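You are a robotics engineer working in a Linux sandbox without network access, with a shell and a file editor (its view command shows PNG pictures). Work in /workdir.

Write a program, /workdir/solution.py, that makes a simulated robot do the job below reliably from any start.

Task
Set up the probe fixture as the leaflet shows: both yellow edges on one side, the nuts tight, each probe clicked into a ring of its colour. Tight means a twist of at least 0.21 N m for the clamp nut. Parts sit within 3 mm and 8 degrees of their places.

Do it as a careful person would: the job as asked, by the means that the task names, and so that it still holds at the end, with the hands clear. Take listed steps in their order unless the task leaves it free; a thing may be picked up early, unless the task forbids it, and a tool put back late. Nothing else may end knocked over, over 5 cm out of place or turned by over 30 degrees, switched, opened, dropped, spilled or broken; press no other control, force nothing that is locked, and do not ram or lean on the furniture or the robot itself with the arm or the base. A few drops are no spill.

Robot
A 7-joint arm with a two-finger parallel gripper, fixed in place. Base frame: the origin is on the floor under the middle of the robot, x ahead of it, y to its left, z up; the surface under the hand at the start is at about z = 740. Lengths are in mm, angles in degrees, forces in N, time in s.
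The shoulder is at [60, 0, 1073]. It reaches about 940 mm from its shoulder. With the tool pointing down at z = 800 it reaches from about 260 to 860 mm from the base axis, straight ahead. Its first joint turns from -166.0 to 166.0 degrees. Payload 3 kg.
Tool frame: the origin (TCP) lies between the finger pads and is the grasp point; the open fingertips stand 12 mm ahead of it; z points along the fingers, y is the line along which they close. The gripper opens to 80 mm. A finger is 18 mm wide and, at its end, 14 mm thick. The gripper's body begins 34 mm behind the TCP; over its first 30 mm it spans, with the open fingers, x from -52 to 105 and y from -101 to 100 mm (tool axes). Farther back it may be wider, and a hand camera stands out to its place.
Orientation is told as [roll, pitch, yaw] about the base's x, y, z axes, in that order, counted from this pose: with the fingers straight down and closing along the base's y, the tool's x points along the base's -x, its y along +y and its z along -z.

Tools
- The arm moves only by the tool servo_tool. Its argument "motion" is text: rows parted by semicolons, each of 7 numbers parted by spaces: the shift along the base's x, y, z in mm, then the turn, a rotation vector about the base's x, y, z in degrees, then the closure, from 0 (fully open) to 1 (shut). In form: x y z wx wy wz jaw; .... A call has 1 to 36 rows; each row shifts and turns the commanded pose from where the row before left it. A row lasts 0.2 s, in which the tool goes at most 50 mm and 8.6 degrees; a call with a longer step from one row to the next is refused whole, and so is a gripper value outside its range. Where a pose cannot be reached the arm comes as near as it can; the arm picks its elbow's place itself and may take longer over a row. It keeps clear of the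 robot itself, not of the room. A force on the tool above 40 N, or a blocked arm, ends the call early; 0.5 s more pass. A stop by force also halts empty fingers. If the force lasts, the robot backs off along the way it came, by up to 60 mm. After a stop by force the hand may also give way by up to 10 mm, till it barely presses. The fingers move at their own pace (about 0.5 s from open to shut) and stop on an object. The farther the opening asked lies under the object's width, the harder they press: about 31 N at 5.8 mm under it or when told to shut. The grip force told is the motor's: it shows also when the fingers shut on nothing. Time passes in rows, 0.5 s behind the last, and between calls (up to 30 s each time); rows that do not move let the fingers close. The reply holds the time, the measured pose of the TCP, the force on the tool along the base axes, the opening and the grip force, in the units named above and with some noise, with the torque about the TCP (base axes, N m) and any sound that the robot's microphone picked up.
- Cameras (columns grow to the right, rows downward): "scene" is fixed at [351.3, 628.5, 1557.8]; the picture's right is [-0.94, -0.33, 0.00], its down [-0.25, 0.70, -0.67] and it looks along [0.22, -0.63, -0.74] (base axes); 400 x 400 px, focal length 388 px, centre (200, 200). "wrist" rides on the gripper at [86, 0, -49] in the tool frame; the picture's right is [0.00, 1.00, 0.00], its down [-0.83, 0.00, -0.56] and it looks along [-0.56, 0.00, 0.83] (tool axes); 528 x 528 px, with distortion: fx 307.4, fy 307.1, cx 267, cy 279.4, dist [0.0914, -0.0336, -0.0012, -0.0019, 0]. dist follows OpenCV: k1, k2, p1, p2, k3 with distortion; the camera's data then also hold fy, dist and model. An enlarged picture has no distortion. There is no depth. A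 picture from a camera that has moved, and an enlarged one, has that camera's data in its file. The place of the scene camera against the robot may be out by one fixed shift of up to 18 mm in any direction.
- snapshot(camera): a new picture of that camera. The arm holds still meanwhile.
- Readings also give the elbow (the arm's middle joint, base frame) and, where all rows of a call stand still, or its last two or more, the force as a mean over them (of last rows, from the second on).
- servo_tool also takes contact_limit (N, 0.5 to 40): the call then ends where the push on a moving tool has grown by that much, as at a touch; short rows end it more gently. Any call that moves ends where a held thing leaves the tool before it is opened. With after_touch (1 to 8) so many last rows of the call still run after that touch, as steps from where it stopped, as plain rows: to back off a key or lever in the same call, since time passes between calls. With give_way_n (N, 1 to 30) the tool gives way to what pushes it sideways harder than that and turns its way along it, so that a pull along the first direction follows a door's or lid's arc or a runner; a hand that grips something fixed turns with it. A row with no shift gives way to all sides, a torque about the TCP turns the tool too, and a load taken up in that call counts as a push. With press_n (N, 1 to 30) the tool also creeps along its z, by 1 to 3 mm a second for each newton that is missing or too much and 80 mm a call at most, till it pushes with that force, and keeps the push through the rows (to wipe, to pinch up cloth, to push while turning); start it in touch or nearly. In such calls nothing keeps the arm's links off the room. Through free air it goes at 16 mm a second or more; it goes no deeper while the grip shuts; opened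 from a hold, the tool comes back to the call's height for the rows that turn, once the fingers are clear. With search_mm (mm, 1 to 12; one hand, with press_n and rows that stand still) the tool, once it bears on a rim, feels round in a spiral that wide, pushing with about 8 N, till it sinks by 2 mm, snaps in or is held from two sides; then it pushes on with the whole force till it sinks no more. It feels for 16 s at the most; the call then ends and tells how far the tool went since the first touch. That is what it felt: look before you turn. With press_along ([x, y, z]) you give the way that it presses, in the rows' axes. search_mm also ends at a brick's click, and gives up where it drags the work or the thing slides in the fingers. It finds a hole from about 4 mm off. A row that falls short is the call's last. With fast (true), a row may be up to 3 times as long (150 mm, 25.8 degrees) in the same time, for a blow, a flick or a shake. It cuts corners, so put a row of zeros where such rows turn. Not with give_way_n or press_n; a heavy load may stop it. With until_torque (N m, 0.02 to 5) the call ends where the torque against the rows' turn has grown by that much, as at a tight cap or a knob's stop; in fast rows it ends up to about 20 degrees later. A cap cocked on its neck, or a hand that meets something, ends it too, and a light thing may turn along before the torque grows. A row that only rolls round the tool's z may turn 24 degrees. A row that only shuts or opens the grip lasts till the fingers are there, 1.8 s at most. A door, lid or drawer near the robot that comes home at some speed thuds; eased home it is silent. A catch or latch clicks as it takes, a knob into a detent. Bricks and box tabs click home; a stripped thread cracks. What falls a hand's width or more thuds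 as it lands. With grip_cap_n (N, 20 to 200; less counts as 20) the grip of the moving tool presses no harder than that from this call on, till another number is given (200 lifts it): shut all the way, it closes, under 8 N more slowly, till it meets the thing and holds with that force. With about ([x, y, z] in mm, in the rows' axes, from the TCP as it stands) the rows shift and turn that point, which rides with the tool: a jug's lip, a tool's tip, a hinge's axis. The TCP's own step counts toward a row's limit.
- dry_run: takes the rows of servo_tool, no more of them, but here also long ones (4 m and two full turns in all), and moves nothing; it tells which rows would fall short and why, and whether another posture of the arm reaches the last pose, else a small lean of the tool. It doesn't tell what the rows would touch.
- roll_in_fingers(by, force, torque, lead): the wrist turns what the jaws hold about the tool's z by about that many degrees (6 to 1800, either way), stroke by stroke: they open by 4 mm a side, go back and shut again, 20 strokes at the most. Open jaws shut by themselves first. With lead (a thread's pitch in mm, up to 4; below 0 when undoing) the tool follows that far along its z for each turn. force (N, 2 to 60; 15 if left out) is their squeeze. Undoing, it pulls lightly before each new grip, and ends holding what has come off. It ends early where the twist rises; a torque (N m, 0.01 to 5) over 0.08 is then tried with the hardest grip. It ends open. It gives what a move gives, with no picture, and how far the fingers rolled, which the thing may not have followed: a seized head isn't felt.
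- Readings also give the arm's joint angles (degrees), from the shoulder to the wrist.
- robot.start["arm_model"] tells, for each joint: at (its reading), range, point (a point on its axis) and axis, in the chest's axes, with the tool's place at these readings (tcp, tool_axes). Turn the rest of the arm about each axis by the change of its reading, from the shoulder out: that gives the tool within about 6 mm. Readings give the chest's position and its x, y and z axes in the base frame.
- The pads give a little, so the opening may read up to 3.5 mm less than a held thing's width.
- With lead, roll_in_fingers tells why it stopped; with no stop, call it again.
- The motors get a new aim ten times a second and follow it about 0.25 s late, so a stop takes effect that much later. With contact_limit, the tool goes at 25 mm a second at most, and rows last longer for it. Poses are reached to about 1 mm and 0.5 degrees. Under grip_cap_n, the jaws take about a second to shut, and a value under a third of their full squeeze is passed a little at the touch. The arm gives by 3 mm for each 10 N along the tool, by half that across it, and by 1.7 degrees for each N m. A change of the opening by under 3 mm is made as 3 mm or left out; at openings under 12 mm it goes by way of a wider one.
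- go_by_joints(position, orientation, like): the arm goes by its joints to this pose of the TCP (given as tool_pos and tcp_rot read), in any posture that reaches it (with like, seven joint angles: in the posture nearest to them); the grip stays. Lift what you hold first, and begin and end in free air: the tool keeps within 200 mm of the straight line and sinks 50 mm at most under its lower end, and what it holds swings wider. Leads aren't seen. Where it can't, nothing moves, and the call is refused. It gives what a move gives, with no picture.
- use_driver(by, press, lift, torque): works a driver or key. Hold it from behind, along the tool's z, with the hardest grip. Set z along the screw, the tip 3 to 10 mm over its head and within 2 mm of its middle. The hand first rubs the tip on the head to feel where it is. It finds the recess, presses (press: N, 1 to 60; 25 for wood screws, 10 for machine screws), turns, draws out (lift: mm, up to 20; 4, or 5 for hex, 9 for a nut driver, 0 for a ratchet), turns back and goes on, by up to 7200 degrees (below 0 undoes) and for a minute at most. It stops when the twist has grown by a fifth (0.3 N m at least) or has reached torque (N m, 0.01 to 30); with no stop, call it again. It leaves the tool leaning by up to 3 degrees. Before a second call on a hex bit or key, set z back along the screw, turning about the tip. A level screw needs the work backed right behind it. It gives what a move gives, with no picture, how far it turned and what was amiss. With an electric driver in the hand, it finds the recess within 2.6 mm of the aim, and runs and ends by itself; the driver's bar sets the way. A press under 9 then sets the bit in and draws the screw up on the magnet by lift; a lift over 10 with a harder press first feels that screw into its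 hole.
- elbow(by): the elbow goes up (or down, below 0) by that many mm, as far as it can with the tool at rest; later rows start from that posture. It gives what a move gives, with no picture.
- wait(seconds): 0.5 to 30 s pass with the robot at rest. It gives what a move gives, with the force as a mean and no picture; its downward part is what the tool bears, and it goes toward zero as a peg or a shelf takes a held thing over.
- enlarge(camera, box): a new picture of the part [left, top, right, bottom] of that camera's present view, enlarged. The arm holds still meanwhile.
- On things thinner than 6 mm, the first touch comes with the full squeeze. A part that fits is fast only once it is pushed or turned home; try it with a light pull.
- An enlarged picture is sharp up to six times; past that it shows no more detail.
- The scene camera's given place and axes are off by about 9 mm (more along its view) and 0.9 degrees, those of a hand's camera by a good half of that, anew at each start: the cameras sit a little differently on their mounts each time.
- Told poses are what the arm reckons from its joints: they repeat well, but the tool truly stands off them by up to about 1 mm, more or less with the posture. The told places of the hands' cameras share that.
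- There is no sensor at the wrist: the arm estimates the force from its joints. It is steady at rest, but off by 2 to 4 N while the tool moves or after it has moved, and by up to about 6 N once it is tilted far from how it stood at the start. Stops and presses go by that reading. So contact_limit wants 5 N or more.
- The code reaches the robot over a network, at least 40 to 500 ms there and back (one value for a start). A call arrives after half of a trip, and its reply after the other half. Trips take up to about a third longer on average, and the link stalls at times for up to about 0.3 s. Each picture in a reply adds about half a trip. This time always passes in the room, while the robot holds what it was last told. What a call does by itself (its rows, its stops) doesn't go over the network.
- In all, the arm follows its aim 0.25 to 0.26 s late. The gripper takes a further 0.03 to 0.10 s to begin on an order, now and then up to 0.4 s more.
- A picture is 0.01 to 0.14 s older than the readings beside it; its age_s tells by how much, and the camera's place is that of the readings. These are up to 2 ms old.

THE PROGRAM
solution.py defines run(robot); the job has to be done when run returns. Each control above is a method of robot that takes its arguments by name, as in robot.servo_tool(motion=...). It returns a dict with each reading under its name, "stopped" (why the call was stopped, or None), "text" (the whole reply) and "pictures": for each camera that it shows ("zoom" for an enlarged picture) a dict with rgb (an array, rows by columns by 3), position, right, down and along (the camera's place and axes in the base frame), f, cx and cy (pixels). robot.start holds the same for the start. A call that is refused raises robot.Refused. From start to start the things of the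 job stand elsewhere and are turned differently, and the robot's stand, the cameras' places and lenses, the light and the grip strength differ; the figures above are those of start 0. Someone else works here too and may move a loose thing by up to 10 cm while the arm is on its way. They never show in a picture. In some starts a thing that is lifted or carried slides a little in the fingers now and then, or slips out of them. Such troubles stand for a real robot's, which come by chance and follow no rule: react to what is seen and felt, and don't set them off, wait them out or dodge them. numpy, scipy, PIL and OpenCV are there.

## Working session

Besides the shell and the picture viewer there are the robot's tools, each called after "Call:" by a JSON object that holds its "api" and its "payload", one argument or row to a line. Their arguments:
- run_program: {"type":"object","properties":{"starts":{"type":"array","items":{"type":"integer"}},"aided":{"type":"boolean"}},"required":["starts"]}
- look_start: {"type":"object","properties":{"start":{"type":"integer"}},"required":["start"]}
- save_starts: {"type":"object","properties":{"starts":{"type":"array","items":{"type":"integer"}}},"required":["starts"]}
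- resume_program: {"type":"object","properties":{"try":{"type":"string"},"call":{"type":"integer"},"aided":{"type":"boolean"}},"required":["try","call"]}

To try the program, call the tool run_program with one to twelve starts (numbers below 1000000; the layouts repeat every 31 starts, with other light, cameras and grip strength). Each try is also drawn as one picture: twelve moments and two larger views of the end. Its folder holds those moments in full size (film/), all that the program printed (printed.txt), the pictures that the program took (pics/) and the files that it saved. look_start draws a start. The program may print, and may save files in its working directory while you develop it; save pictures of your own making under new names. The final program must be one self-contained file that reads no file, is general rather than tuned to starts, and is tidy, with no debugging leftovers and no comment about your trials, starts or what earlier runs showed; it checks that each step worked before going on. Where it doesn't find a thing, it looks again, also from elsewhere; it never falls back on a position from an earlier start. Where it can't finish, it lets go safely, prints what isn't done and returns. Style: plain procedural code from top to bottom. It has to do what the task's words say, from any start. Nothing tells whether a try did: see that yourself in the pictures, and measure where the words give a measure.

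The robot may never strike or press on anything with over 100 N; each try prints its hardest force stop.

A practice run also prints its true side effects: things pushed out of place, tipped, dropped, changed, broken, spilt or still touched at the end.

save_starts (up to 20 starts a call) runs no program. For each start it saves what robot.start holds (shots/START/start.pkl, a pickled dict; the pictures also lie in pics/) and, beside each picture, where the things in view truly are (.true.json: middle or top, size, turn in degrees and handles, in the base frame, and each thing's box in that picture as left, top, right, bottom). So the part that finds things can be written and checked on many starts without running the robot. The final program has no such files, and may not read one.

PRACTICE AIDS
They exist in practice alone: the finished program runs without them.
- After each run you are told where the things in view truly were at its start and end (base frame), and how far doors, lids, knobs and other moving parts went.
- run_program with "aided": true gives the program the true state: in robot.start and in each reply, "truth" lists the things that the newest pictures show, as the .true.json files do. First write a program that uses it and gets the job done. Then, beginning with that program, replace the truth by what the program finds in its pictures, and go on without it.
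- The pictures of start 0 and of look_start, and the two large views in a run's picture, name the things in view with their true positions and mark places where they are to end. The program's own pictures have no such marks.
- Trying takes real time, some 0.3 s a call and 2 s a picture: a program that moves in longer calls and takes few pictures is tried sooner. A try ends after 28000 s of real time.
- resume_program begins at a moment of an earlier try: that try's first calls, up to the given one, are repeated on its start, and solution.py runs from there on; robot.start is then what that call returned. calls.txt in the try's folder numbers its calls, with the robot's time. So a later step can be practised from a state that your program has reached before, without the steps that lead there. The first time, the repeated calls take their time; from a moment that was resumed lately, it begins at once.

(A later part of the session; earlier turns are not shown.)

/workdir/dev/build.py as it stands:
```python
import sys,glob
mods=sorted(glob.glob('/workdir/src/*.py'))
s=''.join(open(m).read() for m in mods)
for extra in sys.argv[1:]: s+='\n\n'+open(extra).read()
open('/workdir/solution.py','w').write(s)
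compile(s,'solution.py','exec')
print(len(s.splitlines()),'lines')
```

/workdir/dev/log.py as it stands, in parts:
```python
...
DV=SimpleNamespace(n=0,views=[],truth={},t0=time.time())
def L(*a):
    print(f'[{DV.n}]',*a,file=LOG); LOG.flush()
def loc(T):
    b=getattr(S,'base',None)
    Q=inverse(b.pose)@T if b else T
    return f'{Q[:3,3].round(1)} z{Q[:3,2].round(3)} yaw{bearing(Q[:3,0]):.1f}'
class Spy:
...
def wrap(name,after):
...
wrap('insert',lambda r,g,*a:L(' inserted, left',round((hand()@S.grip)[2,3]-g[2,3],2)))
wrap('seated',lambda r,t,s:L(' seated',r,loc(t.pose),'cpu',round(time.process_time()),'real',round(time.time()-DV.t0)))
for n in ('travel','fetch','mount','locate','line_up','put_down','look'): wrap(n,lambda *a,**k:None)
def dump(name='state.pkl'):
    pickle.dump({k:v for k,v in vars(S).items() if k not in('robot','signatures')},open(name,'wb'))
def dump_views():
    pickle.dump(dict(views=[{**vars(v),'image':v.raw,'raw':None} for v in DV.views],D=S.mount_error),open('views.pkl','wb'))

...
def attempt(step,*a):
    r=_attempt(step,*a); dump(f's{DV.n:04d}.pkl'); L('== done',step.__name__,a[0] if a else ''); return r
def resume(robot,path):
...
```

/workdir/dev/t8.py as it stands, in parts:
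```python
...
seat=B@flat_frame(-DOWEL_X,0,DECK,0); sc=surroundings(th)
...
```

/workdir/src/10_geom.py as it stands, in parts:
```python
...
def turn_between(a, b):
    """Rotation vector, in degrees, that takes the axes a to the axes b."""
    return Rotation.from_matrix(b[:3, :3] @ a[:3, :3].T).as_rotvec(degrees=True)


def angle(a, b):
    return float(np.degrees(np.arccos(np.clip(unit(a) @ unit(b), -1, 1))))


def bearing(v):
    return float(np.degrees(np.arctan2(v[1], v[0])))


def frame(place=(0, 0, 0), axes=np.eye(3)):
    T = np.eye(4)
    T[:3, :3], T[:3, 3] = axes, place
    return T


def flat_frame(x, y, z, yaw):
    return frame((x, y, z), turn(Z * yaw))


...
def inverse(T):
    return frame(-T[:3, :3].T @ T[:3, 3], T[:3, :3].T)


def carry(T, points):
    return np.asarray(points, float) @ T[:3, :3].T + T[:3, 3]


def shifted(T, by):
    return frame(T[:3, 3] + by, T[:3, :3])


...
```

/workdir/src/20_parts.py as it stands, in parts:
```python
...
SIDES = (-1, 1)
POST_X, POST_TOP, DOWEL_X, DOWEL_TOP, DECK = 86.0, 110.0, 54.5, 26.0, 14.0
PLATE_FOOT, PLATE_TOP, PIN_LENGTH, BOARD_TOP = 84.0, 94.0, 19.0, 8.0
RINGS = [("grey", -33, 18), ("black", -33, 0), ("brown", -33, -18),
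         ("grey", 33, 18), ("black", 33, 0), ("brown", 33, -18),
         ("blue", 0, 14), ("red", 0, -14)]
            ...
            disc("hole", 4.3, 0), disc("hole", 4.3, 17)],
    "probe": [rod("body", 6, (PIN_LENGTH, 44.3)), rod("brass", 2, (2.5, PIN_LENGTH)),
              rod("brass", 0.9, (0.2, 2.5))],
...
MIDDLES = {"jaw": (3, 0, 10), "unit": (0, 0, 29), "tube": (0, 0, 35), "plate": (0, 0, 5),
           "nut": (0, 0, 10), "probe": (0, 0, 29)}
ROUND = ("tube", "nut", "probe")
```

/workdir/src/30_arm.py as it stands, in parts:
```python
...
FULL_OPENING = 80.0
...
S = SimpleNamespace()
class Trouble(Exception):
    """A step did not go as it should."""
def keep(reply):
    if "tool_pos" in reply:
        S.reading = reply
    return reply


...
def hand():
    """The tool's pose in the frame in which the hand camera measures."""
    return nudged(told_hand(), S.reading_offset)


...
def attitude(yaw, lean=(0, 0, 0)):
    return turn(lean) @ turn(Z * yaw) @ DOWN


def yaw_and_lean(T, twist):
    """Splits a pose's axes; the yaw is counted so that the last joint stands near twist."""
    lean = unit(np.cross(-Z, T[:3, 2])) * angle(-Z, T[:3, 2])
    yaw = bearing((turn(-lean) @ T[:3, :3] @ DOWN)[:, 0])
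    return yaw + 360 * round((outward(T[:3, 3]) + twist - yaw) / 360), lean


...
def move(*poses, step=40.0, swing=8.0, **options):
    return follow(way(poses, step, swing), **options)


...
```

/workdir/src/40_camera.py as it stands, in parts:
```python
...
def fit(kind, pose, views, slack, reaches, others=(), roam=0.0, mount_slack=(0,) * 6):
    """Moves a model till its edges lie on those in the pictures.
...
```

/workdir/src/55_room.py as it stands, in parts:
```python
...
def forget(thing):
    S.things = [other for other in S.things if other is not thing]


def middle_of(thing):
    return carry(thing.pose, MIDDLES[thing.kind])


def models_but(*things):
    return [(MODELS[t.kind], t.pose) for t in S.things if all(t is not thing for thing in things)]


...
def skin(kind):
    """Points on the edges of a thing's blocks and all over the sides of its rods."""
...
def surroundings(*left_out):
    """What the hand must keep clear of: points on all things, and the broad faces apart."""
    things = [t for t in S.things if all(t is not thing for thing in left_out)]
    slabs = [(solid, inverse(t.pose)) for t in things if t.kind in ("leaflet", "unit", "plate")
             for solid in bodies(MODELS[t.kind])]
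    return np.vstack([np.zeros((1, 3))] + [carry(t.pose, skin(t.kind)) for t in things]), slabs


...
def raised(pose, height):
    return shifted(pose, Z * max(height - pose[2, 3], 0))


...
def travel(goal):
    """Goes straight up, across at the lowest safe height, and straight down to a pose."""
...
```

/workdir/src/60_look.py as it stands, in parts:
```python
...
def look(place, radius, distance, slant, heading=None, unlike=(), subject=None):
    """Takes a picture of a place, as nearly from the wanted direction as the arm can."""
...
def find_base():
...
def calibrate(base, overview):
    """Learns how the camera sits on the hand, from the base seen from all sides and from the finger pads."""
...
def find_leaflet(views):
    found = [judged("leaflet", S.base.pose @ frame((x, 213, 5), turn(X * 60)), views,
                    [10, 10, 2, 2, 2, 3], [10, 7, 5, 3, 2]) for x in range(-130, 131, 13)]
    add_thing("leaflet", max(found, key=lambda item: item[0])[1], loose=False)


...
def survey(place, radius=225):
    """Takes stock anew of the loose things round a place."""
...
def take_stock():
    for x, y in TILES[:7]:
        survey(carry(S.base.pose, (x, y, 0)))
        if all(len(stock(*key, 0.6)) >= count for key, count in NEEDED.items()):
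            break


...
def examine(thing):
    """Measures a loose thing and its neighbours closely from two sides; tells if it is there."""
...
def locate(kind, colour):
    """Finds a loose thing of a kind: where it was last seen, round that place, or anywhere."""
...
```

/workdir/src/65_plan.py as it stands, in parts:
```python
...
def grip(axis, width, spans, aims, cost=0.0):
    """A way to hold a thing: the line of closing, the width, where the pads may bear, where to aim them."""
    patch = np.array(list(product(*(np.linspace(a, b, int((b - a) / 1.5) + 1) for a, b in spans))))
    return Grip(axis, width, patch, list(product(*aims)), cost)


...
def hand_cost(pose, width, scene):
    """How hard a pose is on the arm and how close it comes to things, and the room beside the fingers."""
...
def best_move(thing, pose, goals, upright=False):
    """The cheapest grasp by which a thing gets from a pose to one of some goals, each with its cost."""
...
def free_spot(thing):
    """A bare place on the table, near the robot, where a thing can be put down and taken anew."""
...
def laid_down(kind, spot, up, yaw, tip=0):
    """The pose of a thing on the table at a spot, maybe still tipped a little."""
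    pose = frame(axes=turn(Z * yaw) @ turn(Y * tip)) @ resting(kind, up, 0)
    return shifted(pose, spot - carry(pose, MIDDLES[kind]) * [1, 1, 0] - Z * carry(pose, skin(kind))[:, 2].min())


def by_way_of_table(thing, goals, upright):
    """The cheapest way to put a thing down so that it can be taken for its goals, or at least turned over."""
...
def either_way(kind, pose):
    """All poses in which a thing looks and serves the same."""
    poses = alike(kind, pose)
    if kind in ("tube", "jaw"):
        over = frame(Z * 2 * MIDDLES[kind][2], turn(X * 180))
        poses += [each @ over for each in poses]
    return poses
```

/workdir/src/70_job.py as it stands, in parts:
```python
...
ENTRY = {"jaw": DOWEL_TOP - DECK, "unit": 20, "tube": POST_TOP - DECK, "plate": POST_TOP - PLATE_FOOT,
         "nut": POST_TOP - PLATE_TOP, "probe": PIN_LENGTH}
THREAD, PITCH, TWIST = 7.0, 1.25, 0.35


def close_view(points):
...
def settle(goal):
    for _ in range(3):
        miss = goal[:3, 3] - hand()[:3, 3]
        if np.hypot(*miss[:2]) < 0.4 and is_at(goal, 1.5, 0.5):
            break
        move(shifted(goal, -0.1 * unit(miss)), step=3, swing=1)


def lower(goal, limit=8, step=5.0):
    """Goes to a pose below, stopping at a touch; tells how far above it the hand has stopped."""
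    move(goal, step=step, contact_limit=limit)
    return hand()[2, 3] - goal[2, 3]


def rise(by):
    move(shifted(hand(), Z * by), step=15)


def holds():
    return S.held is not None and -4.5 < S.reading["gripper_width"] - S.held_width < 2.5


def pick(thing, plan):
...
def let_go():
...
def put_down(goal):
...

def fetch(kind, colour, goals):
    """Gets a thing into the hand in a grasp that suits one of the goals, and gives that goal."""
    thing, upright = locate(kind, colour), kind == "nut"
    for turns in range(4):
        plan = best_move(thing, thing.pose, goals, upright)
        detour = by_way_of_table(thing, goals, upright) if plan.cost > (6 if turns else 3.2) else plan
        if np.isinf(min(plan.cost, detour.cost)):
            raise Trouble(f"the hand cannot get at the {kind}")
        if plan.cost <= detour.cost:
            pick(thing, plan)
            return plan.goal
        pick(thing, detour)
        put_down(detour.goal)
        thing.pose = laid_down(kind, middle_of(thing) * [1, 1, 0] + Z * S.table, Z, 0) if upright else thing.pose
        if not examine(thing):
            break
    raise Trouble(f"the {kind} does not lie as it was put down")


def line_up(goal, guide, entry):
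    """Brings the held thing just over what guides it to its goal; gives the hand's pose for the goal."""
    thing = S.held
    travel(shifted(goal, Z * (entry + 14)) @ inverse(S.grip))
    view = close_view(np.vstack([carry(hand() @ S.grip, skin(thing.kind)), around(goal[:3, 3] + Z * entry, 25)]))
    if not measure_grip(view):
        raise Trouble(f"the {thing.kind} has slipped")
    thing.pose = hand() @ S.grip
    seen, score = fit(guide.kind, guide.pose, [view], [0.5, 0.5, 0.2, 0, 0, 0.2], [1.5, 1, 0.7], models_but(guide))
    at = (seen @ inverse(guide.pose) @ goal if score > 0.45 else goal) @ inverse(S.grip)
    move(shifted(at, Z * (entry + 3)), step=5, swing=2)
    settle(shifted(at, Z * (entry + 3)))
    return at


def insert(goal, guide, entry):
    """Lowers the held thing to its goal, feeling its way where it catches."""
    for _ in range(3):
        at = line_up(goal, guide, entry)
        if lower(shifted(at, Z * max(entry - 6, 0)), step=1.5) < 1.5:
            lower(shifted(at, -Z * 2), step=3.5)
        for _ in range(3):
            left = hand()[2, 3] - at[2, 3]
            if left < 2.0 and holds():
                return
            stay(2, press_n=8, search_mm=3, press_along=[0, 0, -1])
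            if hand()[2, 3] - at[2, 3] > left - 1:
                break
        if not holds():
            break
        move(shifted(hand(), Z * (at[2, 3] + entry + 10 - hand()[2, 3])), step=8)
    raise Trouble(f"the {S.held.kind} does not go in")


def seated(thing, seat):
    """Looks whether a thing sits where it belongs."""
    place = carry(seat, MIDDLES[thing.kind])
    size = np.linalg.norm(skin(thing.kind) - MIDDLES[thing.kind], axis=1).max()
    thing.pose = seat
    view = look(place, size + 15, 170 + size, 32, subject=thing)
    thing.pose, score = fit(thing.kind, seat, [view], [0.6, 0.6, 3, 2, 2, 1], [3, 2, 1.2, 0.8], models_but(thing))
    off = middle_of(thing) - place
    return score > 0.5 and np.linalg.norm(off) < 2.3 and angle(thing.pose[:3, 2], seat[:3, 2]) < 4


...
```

```bash
cd /workdir; python - <<'EOF'
s=open('src/70_job.py').read()
i=s.index('def fetch(')
j=s.index('def line_up(')
s=s[:i]+'''def fetch(thing, goals):
    """Gets a thing into the hand in a grasp that suits one of the goals, and gives that goal."""
    kind, upright = thing.kind, thing.kind == "nut"
    for turns in range(4):
        plan = best_move(thing, thing.pose, goals, upright)
        detour = by_way_of_table(thing, goals, upright) if plan.cost > (6 if turns else 3.2) else plan
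        if np.isinf(min(plan.cost, detour.cost)):
            thing.merit = min(thing.merit, 0.3)
            raise Trouble(f"the hand cannot get at the {kind}")
        if plan.cost <= detour.cost:
            pick(thing, plan)
            return plan.goal
        pick(thing, detour)
        put_down(detour.goal)
        thing.pose = laid_down(kind, middle_of(thing) * [1, 1, 0] + Z * S.table, Z, 0) if upright else thing.pose
        if not examine(thing):
            survey(middle_of(thing), 160)
            break
    raise Trouble(f"the {kind} does not lie as it was put down")


'''+s[j:]
i=s.index('def seated(')
s=s[:i]+'''def lies_at(thing, seat, above=2.3):
    """Whether a thing is known to be in its seat, or no higher over it than told."""
    for pose in either_way(thing.kind, seat):
        off = middle_of(thing) - carry(pose, MIDDLES[thing.kind])
        askew = (angle(thing.pose[:3, 2], pose[:3, 2]) if thing.kind in ROUND
                 else np.linalg.norm(turn_between(thing.pose, pose)))
        if np.hypot(*off[:2]) < 2.3 and -2.5 < off[2] < above and askew < 5:
            return True
    return False


def confirm(thing, seat):
    """Looks whether a thing sits where it belongs; if not, it is the first to be dealt with again."""
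    size = np.linalg.norm(skin(thing.kind) - MIDDLES[thing.kind], axis=1).max()
    view = look(middle_of(thing), size + 15, 170 + size, 32, subject=thing)
    thing.pose, score = fit(thing.kind, thing.pose, [view], [0.6, 0.6, 3, 2, 2, 1], [3, 2, 1.2, 0.8],
                            models_but(thing))
    if score < 0.5 or not lies_at(thing, seat):
        thing.merit = 2.0
        raise Trouble(f"the {thing.kind} does not sit in its place")
    thing.loose = False


def mount(kind, seat, guide):
    thing = locate(kind, None)
    if not lies_at(thing, seat):
        insert(fetch(thing, [(0, pose) for pose in either_way(kind, seat)]), guide, ENTRY[kind])
        let_go()
    confirm(thing, seat)
    return thing


def plumb_over(place, yaws, opening):
    """The easiest pose with the fingers straight down at a place, at one of some yaws against the base."""
    scene = surroundings(*[thing for thing in S.things if thing.loose])
    poses = [frame(place, attitude(bearing(S.base.pose[:3, 0]) + yaw)) for yaw in yaws]
    return min(poses, key=lambda pose: hand_cost(shifted(pose, Z * 3), opening, scene)[0])


def run_down(seat):
    """Turns the nut between the fingers down its post till the twist rises; tells if it has."""
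    for _ in range(6):
        reply = keep(S.robot.roll_in_fingers(by=900, force=15, torque=TWIST, lead=PITCH))
        S.opening = reply["gripper_width"]
        height = max((hand() @ S.grip)[2, 3], seat[2, 3])
        centred = frame((*seat[:2, 3], height + S.grip[2, 3]), attitude(yaw_and_lean(hand(), 0)[0]))
        move(centred, step=3, swing=1)
        if reply["stopped"]:
            return "twist" in reply["stopped"]
    return False


def screw_on(seat):
    nut = locate("nut", None)
    if lies_at(nut, seat, THREAD + 2):
        at = plumb_over(carry(nut.pose, (0, 0, 20)), range(0, 360, 30), 40)
        S.opening = 40
        travel(shifted(at, Z * 30))
        settle(shifted(at, Z * 30))
        lower(at)
        S.held, S.held_width, S.grip = nut, 28, inverse(hand()) @ nut.pose
    else:
        goal = fetch(nut, [(0, pose) for pose in either_way("nut", seat)])
        insert(shifted(goal, Z * THREAD), S.base, ENTRY["nut"] - THREAD)
    tight = run_down(seat)
    let_go()
    if not tight:
        nut.merit = 2.0
        raise Trouble("the nut does not get tight")
    confirm(nut, seat)


def snaps(at):
    """Pushes firmly down to a pose; tells if something was heard to snap home."""
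    return "snap" in move(shifted(at, -Z * 9), step=2, contact_limit=CLICK_FORCE)["text"]


def press_home(probe, seat):
    at = plumb_over(carry(seat, (0, 0, PROBE_LENGTH + 12)), (90, -90), 0)
    S.opening = 0
    travel(shifted(at, Z * 30))
    settle(shifted(at, Z * 30))
    move(shifted(at, Z * (probe.pose[2, 3] - seat[2, 3] + 4)), step=5, contact_limit=8)
    snaps(at)
    probe.pose = seat
    rise(35)


def plug(colour, seat, plate):
    probe, home = locate("probe", colour), False
    if not lies_at(probe, seat, SOCKET_DEPTH + 4):
        goal = fetch(probe, [(up / 8, shifted(pose, Z * up)) for pose in either_way("probe", seat) for up in (0, 4, 7)])
        up = goal[2, 3] - seat[2, 3]
        at = insert(shifted(goal, Z * (SOCKET_DEPTH - up)), plate, PIN_LENGTH - SOCKET_DEPTH)
        at = shifted(at, Z * (up - SOCKET_DEPTH))
        if up < 1:
            home = snaps(at)
            move(at, step=3)
        else:
            lower(at, limit=12, step=2)
        let_go()
    if not home:
        press_home(probe, seat)
    confirm(probe, seat)


def recover():
    """Frees the hand after a mishap: puts down what it still holds, or looks for what it has lost."""
    thing = S.held
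    if holds():
        rise(30)
        spot = free_spot(thing)
        pose = hand() @ S.grip
        pose = shifted(pose, spot - carry(pose, MIDDLES[thing.kind]) * [1, 1, 0])
        put_down(shifted(pose, Z * (S.table - carry(pose, skin(thing.kind))[:, 2].min())))
    elif thing:
        let_go()
        forget(thing)
        survey(middle_of(thing), 180)


def attempt(step, *arguments):
    for left in range(5, -1, -1):
        try:
            recover()
            return step(*arguments)
        except Trouble:
            if not left:
                raise


def begin(robot):
    start = robot.start
    S.robot, S.reading, S.reading_offset, S.opening = robot, start, np.zeros(6), FULL_OPENING
    S.lens, S.mount_error = start["pictures"]["wrist"], np.eye(4)
    S.shoulder = np.add(start["arm_model"]["point"][1], start["chest position"])
    S.table, S.signatures, S.things, S.held = 740.0, {}, [], None


def get_bearings():
    S.things, S.mount_error = [], np.eye(4)
    S.base, overview = find_base()
    find_leaflet([overview] + calibrate(S.base, overview))
    take_stock()


def build(todo):
    """Takes the leaflet's steps in their order, striking each from the list."""
    attempt(get_bearings)
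    base = S.base.pose
    for side in SIDES:
        attempt(mount, "jaw", base @ flat_frame(side * DOWEL_X, 0, DECK, 90 + 90 * side), S.base)
    todo.pop(0)
    attempt(mount, "unit", base @ frame(Z * DECK), S.base)
    todo.pop(0)
    for side in SIDES:
        attempt(mount, "tube", base @ frame((side * POST_X, 0, DECK)), S.base)
    todo.pop(0)
    plate = attempt(mount, "plate", base @ frame(Z * PLATE_FOOT), S.base)
    todo.pop(0)
    for side in SIDES:
        attempt(screw_on, base @ frame((side * POST_X, 0, PLATE_TOP)))
    todo.pop(0)
    for colour, x, y in RINGS:
        attempt(plug, colour, plate.pose @ frame((x, y, PLATE_TOP - PLATE_FOOT - PIN_LENGTH)), plate)
        todo.pop(0)


def withdraw():
    """Sets down whatever is still held, and takes the hand well clear."""
    try:
        recover()
    except Trouble:
        if holds():
            lower(shifted(hand(), Z * (S.table - hand()[2, 3])))
        let_go()
    move(raised(hand(), S.table + 260))


def run(robot):
    todo = ["jaws", "unit", "tubes", "plate", "nuts"] + [f"{colour} probe" for colour, _, _ in RINGS]
    begin(robot)
    try:
        build(todo)
    except Trouble as trouble:
        print(f"Not done: {', '.join(todo)}; {trouble}.")
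    withdraw()
'''
s=s.replace('''            if left < 2.0 and holds():
                return
''','''            if left < 2.0 and holds():
                return at
''')
s=s.replace('''    """Lowers the held thing to its goal, feeling its way where it catches."""''','''    """Lowers the held thing to its goal, feeling its way where it catches; gives the hand's pose there."""''')
s=s.replace('''THREAD, PITCH, TWIST = 7.0, 1.25, 0.35
''','''THREAD, PITCH, TWIST = 7.0, 1.25, 0.35
SOCKET_DEPTH, CLICK_FORCE = 10.0, 24.0
''').replace(''',
         "nut": POST_TOP - PLATE_TOP, "probe": PIN_LENGTH}''',''',
         "nut": POST_TOP - PLATE_TOP}''')
open('src/70_job.py','w').write(s)
s=open('src/20_parts.py').read()
s=s.replace("PLATE_FOOT, PLATE_TOP, PIN_LENGTH, BOARD_TOP = 84.0, 94.0, 19.0, 8.0","PLATE_FOOT, PLATE_TOP, PIN_LENGTH, PROBE_LENGTH, BOARD_TOP = 84.0, 94.0, 19.0, 44.3, 8.0").replace("(PIN_LENGTH, 44.3)","(PIN_LENGTH, PROBE_LENGTH)")
open('src/20_parts.py','w').write(s)

s=open('dev/log.py').read()
s=s.replace("wrap('seated',lambda r,t,s:L(' seated',r,loc(t.pose),'cpu',round(time.process_time()),'real',round(time.time()-DV.t0)))",
"wrap('confirm',lambda r,t,s:L(' confirmed',t.kind,loc(t.pose),'cpu',round(time.process_time()),'real',round(time.time()-DV.t0),'t',S.reading['t']))")
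s=s.replace("for n in ('travel','fetch','mount','locate','line_up','put_down','look')","for n in ('travel','fetch','mount','locate','line_up','put_down','look','screw_on','plug','recover','get_bearings')")
s=s.replace("L('== done',step.__name__,a[0] if a else '')","L('== done',a[0] if a and isinstance(a[0],str) else 'nut' if a else 'bearings')")
s+='''
_run=run
def run(robot):
    try: _run(Spy(robot)); L('END')
    except Exception: L(traceback.format_exc()); print(traceback.format_exc()[-600:])
    dump('end.pkl'); dump_views()
'''
open('dev/log.py','w').write(s)
EOF
cat dev/t7.py dev/t8.py; ls shots | wc -l; python dev/build.py dev/log.py; df -h /workdir | tail -1; du -sh runs
```

```text
exec(open('/workdir/dev/lib.py').read())
O=pickle.load(open('dev/cols.pkl','rb'))
for st in (4,):
    d=load(f'/workdir/runs/009_start{st}/data.pkl'); init(); B=d['B']; S.table=B[2,3]; S.things=[]; S.held=None
    S.base=add_thing('base',B,loose=False); add_thing("leaflet", B @ frame((0, 213, 0), turn(X * 63)), loose=False)
    add_thing('nest board',B@frame((-315,45,0)),loose=False); add_thing('probe board',B@frame((310,40,0)),loose=False)
    T=[add_thing(o['kind'],o['pose']) for o in O if o['st']==st]
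    def loc(T): Q=inverse(B)@T; return f'{Q[:3,3].round(1)} z{Q[:3,2].round(2)} yaw{bearing(Q[:3,0]):.0f}'
    seats=[('jaw',flat_frame(s*DOWEL_X,0,DECK,90+90*s)) for s in SIDES]+[('unit',frame(Z*12))]+[('tube',frame((s*86,0,12))) for s in SIDES]+[('plate',frame(Z*82))]+[('nut',frame((s*86,0,92))) for s in SIDES]+[('probe',frame((x,y,73))) for _,x,y in RINGS]
    for kind,seat in seats:
        th=[t for t in S.things if t.kind==kind and t.loose][0]; seat=B@seat
        goals=[(up/12,shifted(p,Z*up)) for p in either_way(kind,seat) for up in ((0,4,8) if kind=='probe' else (0,))]
        t=time.time(); p=best_move(th,th.pose,goals,kind=='nut'); t1=time.time()-t
        print(kind,round(p.cost,2),round(t1,1),p.hand is not None and (p.width,loc(p.hand),loc(p.goal@inverse(p.source)@p.hand)))
        if p.cost>3.2:
            t=time.time(); p=by_way_of_table(th,goals,kind=='nut'); print('   via',round(p.cost,2),round(time.time()-t,1),p.hand is not None and (p.width,loc(p.hand),loc(p.goal@inverse(p.source)@p.hand)))
        th.pose=seat; th.loose=False
exec(open('/workdir/dev/lib.py').read())
restore('runs/011_start6/s0.pkl'); B=S.base.pose
S.things=[t for t in S.things if t.merit>.62]
th=stock('jaw',None)[0]
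for s in SIDES:
    seat=B@flat_frame(s*DOWEL_X,0,DECK,90+90*s)
    print(show(best_move(th,th.pose,[(0,p) for p in either_way('jaw',seat)])))
seat=B@flat_frame(-DOWEL_X,0,DECK,0); sc=surroundings(th)
for c,at,src,w in grasps('jaw',th.pose)[:400:12]:
    g=seat@inverse(src)@at
    print(round(c,2),w,loc(g),why(at,w,sc),why(g,w,sc))
31
1693 lines
/dev/vda        252G  2.1G   80G   3% /
560M	runs
```

Call:
{"api": "run_program", "payload": {
  "starts": [6,0,4,1],
  "aided": true
}}

```text
start 6: the program ran to its end; ended at 1097 s after 452 calls; force stops 0; side effects: none; picture: runs/021_start6/film.png
truly, at the start (base frame, mm): nest jaw middle [568.0, 290.0, 758.0], turned -60.0 degrees; spacer tube middle [665.0, 320.0, 783.0], turned 90.0 degrees; nest jaw middle [511.0, 200.0, 756.0], turned 176.0 degrees; spacer tube middle [672.0, 234.0, 783.0], turned 126.0 degrees; master unit middle [670.0, 130.0, 777.0], turned -104.0 degrees; probe plate middle [755.0, 235.0, 765.0], turned -90.0 degrees; clamp nut middle [800.0, -243.0, 748.0], turned 92.0 degrees; clamp nut middle [689.0, -325.0, 756.0], turned 64.0 degrees; brown probe middle [565.0, -406.0, 754.0], turned 102.0 degrees; black probe middle [621.0, -316.0, 754.0], turned 17.0 degrees; grey probe middle [602.0, -425.0, 754.0], turned 127.0 degrees; brown probe middle [617.0, -353.0, 754.0], turned 119.0 degrees; black probe middle [695.0, -461.0, 754.0], turned 48.0 degrees; grey probe middle [676.0, -419.0, 754.0], turned 5.0 degrees; red probe middle [609.0, -475.0, 754.0], turned 55.0 degrees; blue probe middle [555.0, -477.0, 754.0], turned 78.0 degrees
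truly, at the end (base frame, mm): nest jaw middle [619.0, -27.0, 764.0], turned 90.0 degrees; spacer tube middle [619.0, -160.0, 789.0], turned -38.0 degrees; nest jaw middle [620.0, -122.0, 764.0], turned -90.0 degrees; spacer tube middle [619.0, 12.0, 789.0], turned -159.0 degrees; master unit middle [619.0, -74.0, 783.0], turned -90.0 degrees; probe plate middle [619.0, -74.0, 829.0], turned -90.0 degrees; clamp nut middle [619.0, -160.0, 842.0], turned -4.0 degrees; clamp nut middle [619.0, 12.0, 842.0], turned 158.0 degrees; brown probe middle [565.0, -406.0, 754.0], turned 102.0 degrees; black probe middle [621.0, -316.0, 754.0], turned 17.0 degrees; grey probe middle [602.0, -425.0, 754.0], turned 127.0 degrees; brown probe middle [617.0, -353.0, 754.0], turned 119.0 degrees; black probe middle [695.0, -461.0, 754.0], turned 48.0 degrees; grey probe middle [637.0, -41.0, 837.0], turned -60.0 degrees; red probe middle [609.0, -475.0, 754.0], turned 55.0 degrees; blue probe middle [555.0, -477.0, 754.0], turned 78.0 degrees
Not done: grey probe, black probe, brown probe, grey probe, black probe, brown probe, blue probe, red probe; the probe does not sit in its place.

start 0: the program ran to its end; ended at 557 s after 257 calls; force stops 0; side effects: none; picture: runs/021_start0/film.png
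truly, at the start (base frame, mm): nest jaw middle [602.0, 363.0, 758.0], turned -69.0 degrees; spacer tube middle [794.0, 156.0, 775.0], turned 150.0 degrees; nest jaw middle [476.0, 248.0, 750.0], turned 28.0 degrees; spacer tube middle [512.0, 393.0, 775.0], turned 112.0 degrees; master unit middle [631.0, 218.0, 777.0], turned 1.0 degrees; probe plate middle [767.0, 297.0, 765.0], turned -87.0 degrees; clamp nut middle [731.0, -201.0, 753.0], turned 25.0 degrees; clamp nut middle [671.0, -239.0, 756.0], turned 159.0 degrees; brown probe middle [598.0, -314.0, 754.0], turned -33.0 degrees; black probe middle [563.0, -189.0, 746.0], turned -43.0 degrees; grey probe middle [543.0, -389.0, 754.0], turned 94.0 degrees; brown probe middle [560.0, -355.0, 754.0], turned -14.0 degrees; black probe middle [783.0, -394.0, 754.0], turned 52.0 degrees; grey probe middle [606.0, -414.0, 754.0], turned -1.0 degrees; red probe middle [665.0, -317.0, 754.0], turned -43.0 degrees; blue probe middle [565.0, -290.0, 754.0], turned 84.0 degrees
truly, at the end (base frame, mm): nest jaw middle [619.0, 24.0, 764.0], turned 90.0 degrees; spacer tube middle [620.0, -110.0, 789.0], turned 144.0 degrees; nest jaw middle [620.0, -72.0, 764.0], turned -89.0 degrees; spacer tube middle [619.0, 62.0, 789.0], turned 157.0 degrees; master unit middle [620.0, -24.0, 783.0], turned -89.0 degrees; probe plate middle [620.0, -24.0, 829.0], turned -90.0 degrees; clamp nut middle [731.0, -201.0, 753.0], turned 25.0 degrees; clamp nut middle [619.0, 62.0, 842.0], turned 134.0 degrees; brown probe middle [598.0, -314.0, 754.0], turned -33.0 degrees; black probe middle [563.0, -189.0, 746.0], turned -43.0 degrees; grey probe middle [543.0, -389.0, 754.0], turned 94.0 degrees; brown probe middle [560.0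, -355.0, 754.0], turned -14.0 degrees; black probe middle [783.0, -394.0, 754.0], turned 52.0 degrees; red probe middle [665.0, -317.0, 754.0], turned -43.0 degrees; blue probe middle [565.0, -290.0, 754.0], turned 84.0 degrees; probe fixture leaflet middle [930.0, -25.0, 873.0], turned -90.0 degrees
Not done: nuts, grey probe, black probe, brown probe, grey probe, black probe, brown probe, blue probe, red probe; the hand cannot get at the nut.

start 4: the program ran to its end; ended at 242 s after 114 calls; force stops 0; side effects: none; picture: runs/021_start4/film.png
truly, at the start (base frame, mm): nest jaw middle [110.0, 774.0, 758.0], turned -46.0 degrees; spacer tube middle [204.0, 852.0, 783.0], turned -119.0 degrees; nest jaw middle [159.0, 727.0, 758.0], turned -40.0 degrees; spacer tube middle [357.0, 721.0, 775.0], turned 46.0 degrees; master unit middle [268.0, 674.0, 777.0], turned -70.0 degrees; probe plate middle [286.0, 847.0, 765.0], turned -43.0 degrees; clamp nut middle [787.0, 400.0, 756.0], turned 74.0 degrees; clamp nut middle [674.0, 444.0, 756.0], turned -151.0 degrees; brown probe middle [660.0, 355.0, 754.0], turned 17.0 degrees; black probe middle [451.0, 375.0, 746.0], turned 121.0 degrees; grey probe middle [622.0, 310.0, 754.0], turned 86.0 degrees; brown probe middle [638.0, 210.0, 754.0], turned 13.0 degrees; black probe middle [754.0, 279.0, 754.0], turned 30.0 degrees; grey probe middle [619.0, 246.0, 754.0], turned 139.0 degrees; red probe middle [659.0, 269.0, 754.0], turned 64.0 degrees; blue probe middle [699.0, 312.0, 754.0], turned 87.0 degrees
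truly, at the end (base frame, mm): nest jaw middle [121.0, 756.0, 785.0], turned -86.0 degrees; spacer tube middle [204.0, 852.0, 783.0], turned -119.0 degrees; nest jaw middle [387.0, 561.0, 764.0], turned 135.0 degrees; spacer tube middle [357.0, 721.0, 775.0], turned 46.0 degrees; master unit middle [268.0, 674.0, 777.0], turned -70.0 degrees; probe plate middle [286.0, 847.0, 765.0], turned -43.0 degrees; clamp nut middle [787.0, 400.0, 756.0], turned 74.0 degrees; clamp nut middle [674.0, 444.0, 756.0], turned -151.0 degrees; brown probe middle [660.0, 355.0, 754.0], turned 17.0 degrees; black probe middle [451.0, 375.0, 746.0], turned 121.0 degrees; grey probe middle [622.0, 310.0, 754.0], turned 86.0 degrees; brown probe middle [638.0, 210.0, 754.0], turned 13.0 degrees; black probe middle [754.0, 279.0, 754.0], turned 30.0 degrees; grey probe middle [619.0, 246.0, 754.0], turned 139.0 degrees; red probe middle [659.0, 269.0, 754.0], turned 64.0 degrees; blue probe middle [699.0, 312.0, 754.0], turned 87.0 degrees
Not done: jaws, unit, tubes, plate, nuts, grey probe, black probe, brown probe, grey probe, black probe, brown probe, blue probe, red probe; the hand cannot get at the jaw.

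start 1: the program ran to its end; ended at 247 s after 119 calls; force stops 0; side effects: none; picture: runs/021_start1/film.png
truly, at the start (base frame, mm): nest jaw middle [607.0, 303.0, 758.0], turned 147.0 degrees; spacer tube middle [696.0, 345.0, 783.0], turned 2.0 degrees; nest jaw middle [510.0, 224.0, 756.0], turned -62.0 degrees; spacer tube middle [514.0, 411.0, 748.0], turned -127.0 degrees; master unit middle [618.0, 102.0, 775.0], turned -94.0 degrees; probe plate middle [755.0, 235.0, 765.0], turned -90.0 degrees; clamp nut middle [793.0, -403.0, 756.0], turned 146.0 degrees; clamp nut middle [736.0, -295.0, 756.0], turned -11.0 degrees; brown probe middle [541.0, -411.0, 754.0], turned 77.0 degrees; black probe middle [606.0, -331.0, 754.0], turned -65.0 degrees; grey probe middle [643.0, -433.0, 754.0], turned 62.0 degrees; brown probe middle [598.0, -434.0, 754.0], turned -4.0 degrees; black probe middle [769.0, -482.0, 754.0], turned 57.0 degrees; grey probe middle [545.0, -338.0, 754.0], turned 12.0 degrees; red probe middle [576.0, -337.0, 754.0], turned -159.0 degrees; blue probe middle [661.0, -487.0, 754.0], turned -55.0 degrees
truly, at the end (base frame, mm): nest jaw middle [620.0, -28.0, 764.0], turned 90.0 degrees; spacer tube middle [696.0, 345.0, 783.0], turned 2.0 degrees; nest jaw middle [510.0, 224.0, 756.0], turned -62.0 degrees; spacer tube middle [514.0, 411.0, 748.0], turned -127.0 degrees; master unit middle [618.0, 102.0, 775.0], turned -94.0 degrees; probe plate middle [755.0, 235.0, 765.0], turned -90.0 degrees; clamp nut middle [793.0, -403.0, 756.0], turned 146.0 degrees; clamp nut middle [736.0, -295.0, 756.0], turned -11.0 degrees; brown probe middle [541.0, -411.0, 754.0], turned 77.0 degrees; black probe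 middle [606.0, -331.0, 754.0], turned -65.0 degrees; grey probe middle [643.0, -433.0, 754.0], turned 62.0 degrees; brown probe middle [598.0, -434.0, 754.0], turned -4.0 degrees; black probe middle [769.0, -482.0, 754.0], turned 57.0 degrees; grey probe middle [545.0, -338.0, 754.0], turned 12.0 degrees; red probe middle [576.0, -337.0, 754.0], turned -159.0 degrees; blue probe middle [661.0, -487.0, 754.0], turned -55.0 degrees
Not done: jaws, unit, tubes, plate, nuts, grey probe, black probe, brown probe, grey probe, black probe, brown probe, blue probe, red probe; the hand cannot get at the jaw.
```

```bash
cd /workdir; for s in 1 4; do echo "=== $s"; grep -v "servo_tool\|settle" runs/021_start$s/log.txt | cut -c1-250 | tail -42; done
```

```text
=== 1
[15] calibrate [618.3 -76.3 738.9] -90.41 [ 3.1 -2.   1.8]
[15] leaflet [-47.5 219.    5.7] z[ 0.   -0.87  0.49] yaw-0.0
[18] survey [315.  40.   0.] base:1.00 leaflet:1.00 probe board:1.00 nut:0.81 nut:0.77 black:0.75 brown:0.75 blue:0.72 brown:0.71 grey:0.69 grey:0.67 red:0.56 grey:0.47
[21] survey [-315.   40.    0.] base:1.00 leaflet:1.00 probe board:1.00 nut:0.81 nut:0.77 black:0.75 brown:0.75 blue:0.72 brown:0.71 grey:0.69 grey:0.67 red:0.56 grey:0.47 nest board:1.00 jaw:0.81 jaw:0.78 unit:0.74 tube:0.65 plate:0.64
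[24] survey [ 120. -130.    0.] base:1.00 leaflet:1.00 probe board:1.00 nut:0.81 nut:0.77 black:0.75 brown:0.75 blue:0.72 brown:0.71 grey:0.69 nest board:1.00 jaw:0.81 jaw:0.78 unit:0.74 tube:0.65 plate:0.64 red:0.83 grey:0.76 black:0.75
[27] survey [-120. -130.    0.] base:1.00 leaflet:1.00 probe board:1.00 nut:0.81 nut:0.77 black:0.75 brown:0.75 blue:0.72 brown:0.71 grey:0.69 nest board:1.00 jaw:0.78 tube:0.65 plate:0.64 red:0.83 grey:0.76 black:0.75 jaw:0.81 unit:0.74
[30] survey [ 430. -140.    0.] base:1.00 leaflet:1.00 probe board:1.00 nut:0.81 nut:0.77 black:0.75 nest board:1.00 jaw:0.78 tube:0.65 plate:0.64 jaw:0.81 unit:0.74 grey:0.76 black:0.75 brown:0.75 blue:0.72 brown:0.72 grey:0.69 grey:0.50 grey:0.43
[33] survey [-430. -140.    0.] base:1.00 leaflet:1.00 probe board:1.00 nut:0.81 nut:0.77 black:0.75 nest board:1.00 tube:0.65 plate:0.64 unit:0.74 grey:0.76 black:0.75 brown:0.75 blue:0.72 brown:0.72 grey:0.69 grey:0.50 grey:0.43 jaw:0.83 jaw:0.81 t
[36] survey [ 0. 90.  0.] base:1.00 leaflet:1.00 probe board:1.00 nut:0.81 nut:0.77 black:0.75 nest board:1.00 tube:0.65 plate:0.64 unit:0.74 grey:0.76 black:0.75 brown:0.75 blue:0.72 brown:0.72 grey:0.69 grey:0.50 grey:0.43 jaw:0.83 jaw:0.81 tube:0.
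[36] == done bearings
[42] examine jaw None True 0.81 [-382.5  -21.3    8.3] z[-0.    0.01  1.  ] yaw57.3
[42] pick jaw cost 1.88 w 20 spare 9 hand [-382.6  -21.2   22.5] z[ 0.   -0.01 -1.  ] yaw-32.7 ->  [  81.5 -137.6   14.2] z[ 0. -0. -1.] yaw30.4
[45]  fit pick jaw 0.84 d [-1.31  0.13 -0.06] w [ 0.1 -0.  -0.1]
[51]  picked w 19.8 F [-0.9, 0.3, -0.7] 28.5
[54]  fit measure_grip jaw 0.9 d [-1.24  0.06  0.34] w [ 0.1 -1.1  0.2]
[63] examine jaw None True 0.77 [  83.3 -137.4    0.1] z[ 0.01 -0.    1.  ] yaw120.5
[63] pick jaw cost 1.53 w 73.6 spare 9 hand [  81.3 -133.7   18.1] z[ 0.19 -0.33 -0.93] yaw-59.5 ->  [-50.3  -0.   32. ] z[-0.38  0.   -0.92] yaw180.0
[66]  fit pick jaw 0.85 d [ 0.67  1.09 -0.07] w [ 0.  -0.1  0.2]
[71]  picked w 73.8 F [0.4, 0.6, 0.2] 28.0
[74]  fit measure_grip jaw 0.71 d [-0.04  0.   -0.28] w [ 0.1 -0.1 -0. ]
[74]  guide base [-0.55  0.23  0.04] 0.63
[77]  inserted, left 0.44
[82]  fit confirm jaw 0.8 d [ 0.75  0.36 -0.38] w [ 0.3 -0.7 -0.1]
[82]  confirmed jaw [-55.3   0.3  14.1] z[ 0.01 -0.01  1.  ] yaw0.2 cpu 40 real 135 t 135.8
[82] == done jaw
[88] examine jaw None True 0.85 [-292.2 -106.7    7.9] z[ 0.   -0.17  0.98] yaw-151.7
[88] TROUBLE in fetch the hand cannot get at the jaw hand [-311.7 -109.5  228. ] z[-0.07  0.01 -1.  ] yaw-3.8 [-13.1, 1.2, 40.0, 134.8, 3.8, 42.1, -61.8]
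[94] examine jaw None True 0.83 [-292.5 -106.8    6.5] z[ 0.   -0.17  0.98] yaw-151.9
[94] TROUBLE in fetch the hand cannot get at the jaw hand [-292.8 -116.5  210.9] z[-0.06  0.13 -0.99] yaw116.5 [-8.6, -1.6, 34.8, 142.6, 1.2, 30.7, -181.0]
[100] examine jaw None True 0.85 [-292.4 -107.1    6.6] z[ 0.   -0.17  0.98] yaw-151.8
[100] TROUBLE in fetch the hand cannot get at the jaw hand [-309.7 -101.8  226.5] z[-0.06  0.04 -1.  ] yaw-33.7 [0.2, 1.8, 26.4, 134.5, 1.7, 40.6, -30.6]
[106] examine jaw None True 0.85 [-292.8 -106.3    7.2] z[ 0.   -0.18  0.98] yaw-151.9
[106] TROUBLE in fetch the hand cannot get at the jaw hand [-296.5 -115.7  208.3] z[ 0.02  0.14 -0.99] yaw86.5 [4.8, -0.2, 22.2, 141.1, -8.3, 32.8, -142.4]
[112] examine jaw None True 0.76 [-292.2 -106.3    6.6] z[ 0.   -0.18  0.98] yaw-152.1
[112] TROUBLE in fetch the hand cannot get at the jaw hand [-308.7  -99.4  228. ] z[-0.05  0.04 -1.  ] yaw-34.0 [11.2, 1.6, 15.3, 134.4, 2.0, 40.5, -30.6]
[118] examine jaw None True 0.85 [-292.5 -106.9    7.5] z[ 0.   -0.17  0.98] yaw-151.8
[118] TROUBLE in fetch the hand cannot get at the jaw hand [-295.1 -115.7  209.1] z[ 0.01  0.14 -0.99] yaw86.5 [14.6, -0.4, 12.2, 141.4, -7.9, 32.4, -143.0]
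[119] END
=== 4
[15] calibrate [420.1 525.4 739.3] -44.94 [-0.8  5.1  2.9]
[15] leaflet [ 14.3 207.3   5.4] z[ 0.04 -0.87  0.5 ] yaw2.8
[18] survey [315.  40.   0.] base:1.00 leaflet:1.00 probe board:1.00 brown:0.89 nut:0.88 nut:0.85 black:0.78 grey:0.75 brown:0.75 blue:0.72 red:0.68 grey:0.66 grey:0.48
[21] survey [-315.   40.    0.] base:1.00 leaflet:1.00 probe board:1.00 brown:0.89 nut:0.88 nut:0.85 black:0.78 grey:0.75 brown:0.75 blue:0.72 red:0.68 grey:0.66 grey:0.48 nest board:1.00 jaw:0.93 jaw:0.86 unit:0.86 tube:0.76 plate:0.67 tube:0.66
[24] survey [ 120. -130.    0.] base:1.00 leaflet:1.00 probe board:1.00 brown:0.89 nut:0.88 nut:0.85 black:0.78 grey:0.75 brown:0.75 blue:0.72 red:0.68 nest board:1.00 jaw:0.93 jaw:0.86 unit:0.86 tube:0.76 plate:0.67 tube:0.66 black:0.77 grey:0.66 gr
[24] == done bearings
[30] examine jaw None True 0.87 [-319.7  -41.9    8.1] z[0.01 0.   1.  ] yaw-175.0
[30] pick jaw cost 1.68 w 73.6 spare 9.0 hand [-330.3  -42.8   26.3] z[ 0.25  0.02 -0.97] yaw5.0 ->  [-43.7   0.   32.1] z[-0.26 -0.   -0.97] yaw-180.0
[33]  fit pick jaw 0.95 d [ 0.16  0.1  -0.05] w [-0. -0.  0.]
[36]  picked w 73.4 F [-0.9, 0.0, -2.4] 42.1
[39]  fit measure_grip jaw 0.75 d [-0.16  0.   -0.21] w [ 0.1  0.1 -0. ]
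[39]  guide base [-0.17  0.37 -0.11] 0.81
[44]  inserted, left -0.68
[49]  fit confirm jaw 0.89 d [ 0.25  0.76 -0.14] w [0.9 0.8 0.1]
[49]  confirmed jaw [-54.9   1.   13.2] z[0.02 0.   1.  ] yaw0.0 cpu 18 real 87 t 78.8
[49] == done jaw
[55] examine jaw None True 0.84 [-387.5  -44.2    8.4] z[0.01 0.   1.  ] yaw179.0
[55] pick jaw cost 2.92 w 20 spare 9 hand [-387.6  -60.4   26.4] z[ 0.    0.38 -0.92] yaw88.8 ->  [ 54.5 -16.2  32. ] z[ 0.    0.38 -0.92] yaw90.0
[58]  fit pick jaw 0.93 d [ 0.3   0.22 -0.05] w [-0.  -0.   0.1]
[64]  picked w 19.4 F [0.1, 0.1, -0.9] 42.4
[66] TROUBLE in travel the arm did not get to its pose hand [-311.2  -53.9  160.6] z[ 0.    0.38 -0.92] yaw88.6 [72.9, 34.8, 11.3, 100.1, -38.5, 32.8, -112.2]
[71] survey [-314.  -37.  152.] base:1.00 leaflet:1.00 probe board:1.00 brown:0.89 nut:0.88 nut:0.85 black:0.78 grey:0.75 brown:0.75 blue:0.72 red:0.68 nest board:1.00 jaw:0.87 tube:0.76 plate:0.67 black:0.77 grey:0.66 grey:0.47 unit:0.86 tube:0.70 t
[74] survey [315.  40.   0.] base:1.00 leaflet:1.00 probe board:1.00 nest board:1.00 jaw:0.87 tube:0.76 plate:0.67 unit:0.86 tube:0.70 tube:0.43 nut:0.90 brown:0.89 nut:0.88 brown:0.78 black:0.78 grey:0.75 blue:0.72 red:0.72 black:0.71 grey:0.66
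[77] survey [-315.   40.    0.] base:1.00 leaflet:1.00 probe board:1.00 nest board:1.00 jaw:0.87 nut:0.90 brown:0.89 nut:0.88 brown:0.78 black:0.78 grey:0.75 blue:0.72 red:0.72 black:0.71 grey:0.66 tube:0.86 unit:0.86 plate:0.84 tube:0.84 tube:0.47
[80] survey [ 120. -130.    0.] base:1.00 leaflet:1.00 probe board:1.00 nest board:1.00 jaw:0.87 nut:0.90 brown:0.89 nut:0.88 brown:0.78 black:0.78 grey:0.75 blue:0.72 red:0.72 tube:0.86 unit:0.86 plate:0.84 tube:0.84 tube:0.47 grey:0.91 black:0.80 t
[83] survey [-120. -130.    0.] base:1.00 leaflet:1.00 probe board:1.00 nest board:1.00 jaw:0.87 nut:0.90 brown:0.89 nut:0.88 brown:0.78 black:0.78 grey:0.75 blue:0.72 red:0.72 tube:0.86 plate:0.84 tube:0.84 tube:0.47 grey:0.91 black:0.80 tube:0.53 j
[89] examine jaw None True 0.82 [-55.    0.6  14. ] z[ 0.01 -0.    1.  ] yaw0.0
[89] TROUBLE in fetch the hand cannot get at the jaw hand [-61.9  12.5 226.6] z[-0.05  0.05 -1.  ] yaw-45.3 [60.1, 24.2, 0.2, 102.0, 2.6, 50.2, -31.0]
[95] examine jaw None True 0.71 [-55.1   0.6  13.6] z[0.02 0.   1.  ] yaw-0.0
[95] TROUBLE in fetch the hand cannot get at the jaw hand [-47.2   2.6 217.8] z[-0.14 -0.04 -0.99] yaw-164.9 [72.4, 25.6, -16.4, 101.4, 18.5, 55.8, 76.7]
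[101] examine jaw None True 0.78 [-55.    0.7  13.3] z[0.01 0.   1.  ] yaw-0.1
[101] TROUBLE in fetch the hand cannot get at the jaw hand [-67.3  -3.1 234.7] z[-0.07 -0.02 -1.  ] yaw15.1 [53.1, 23.3, 8.5, 101.6, 0.7, 55.3, -89.7]
[107] examine jaw None True 0.82 [-54.9   0.7  14.3] z[-0. -0.  1.] yaw-0.1
[107] TROUBLE in fetch the hand cannot get at the jaw hand [-46.4  16.7 234. ] z[ 0.02  0.06 -1.  ] yaw-105.0 [71.6, 24.4, -13.4, 101.3, 4.6, 51.7, 26.7]
[113] examine jaw None True 0.78 [-55.    0.8  13.8] z[0.01 0.   1.  ] yaw-0.1
[113] TROUBLE in fetch the hand cannot get at the jaw hand [-68.   -2.2 235.4] z[-0.07 -0.02 -1.  ] yaw15.4 [55.4, 23.3, 5.9, 101.3, 2.1, 55.4, -90.9]
[114] END
```

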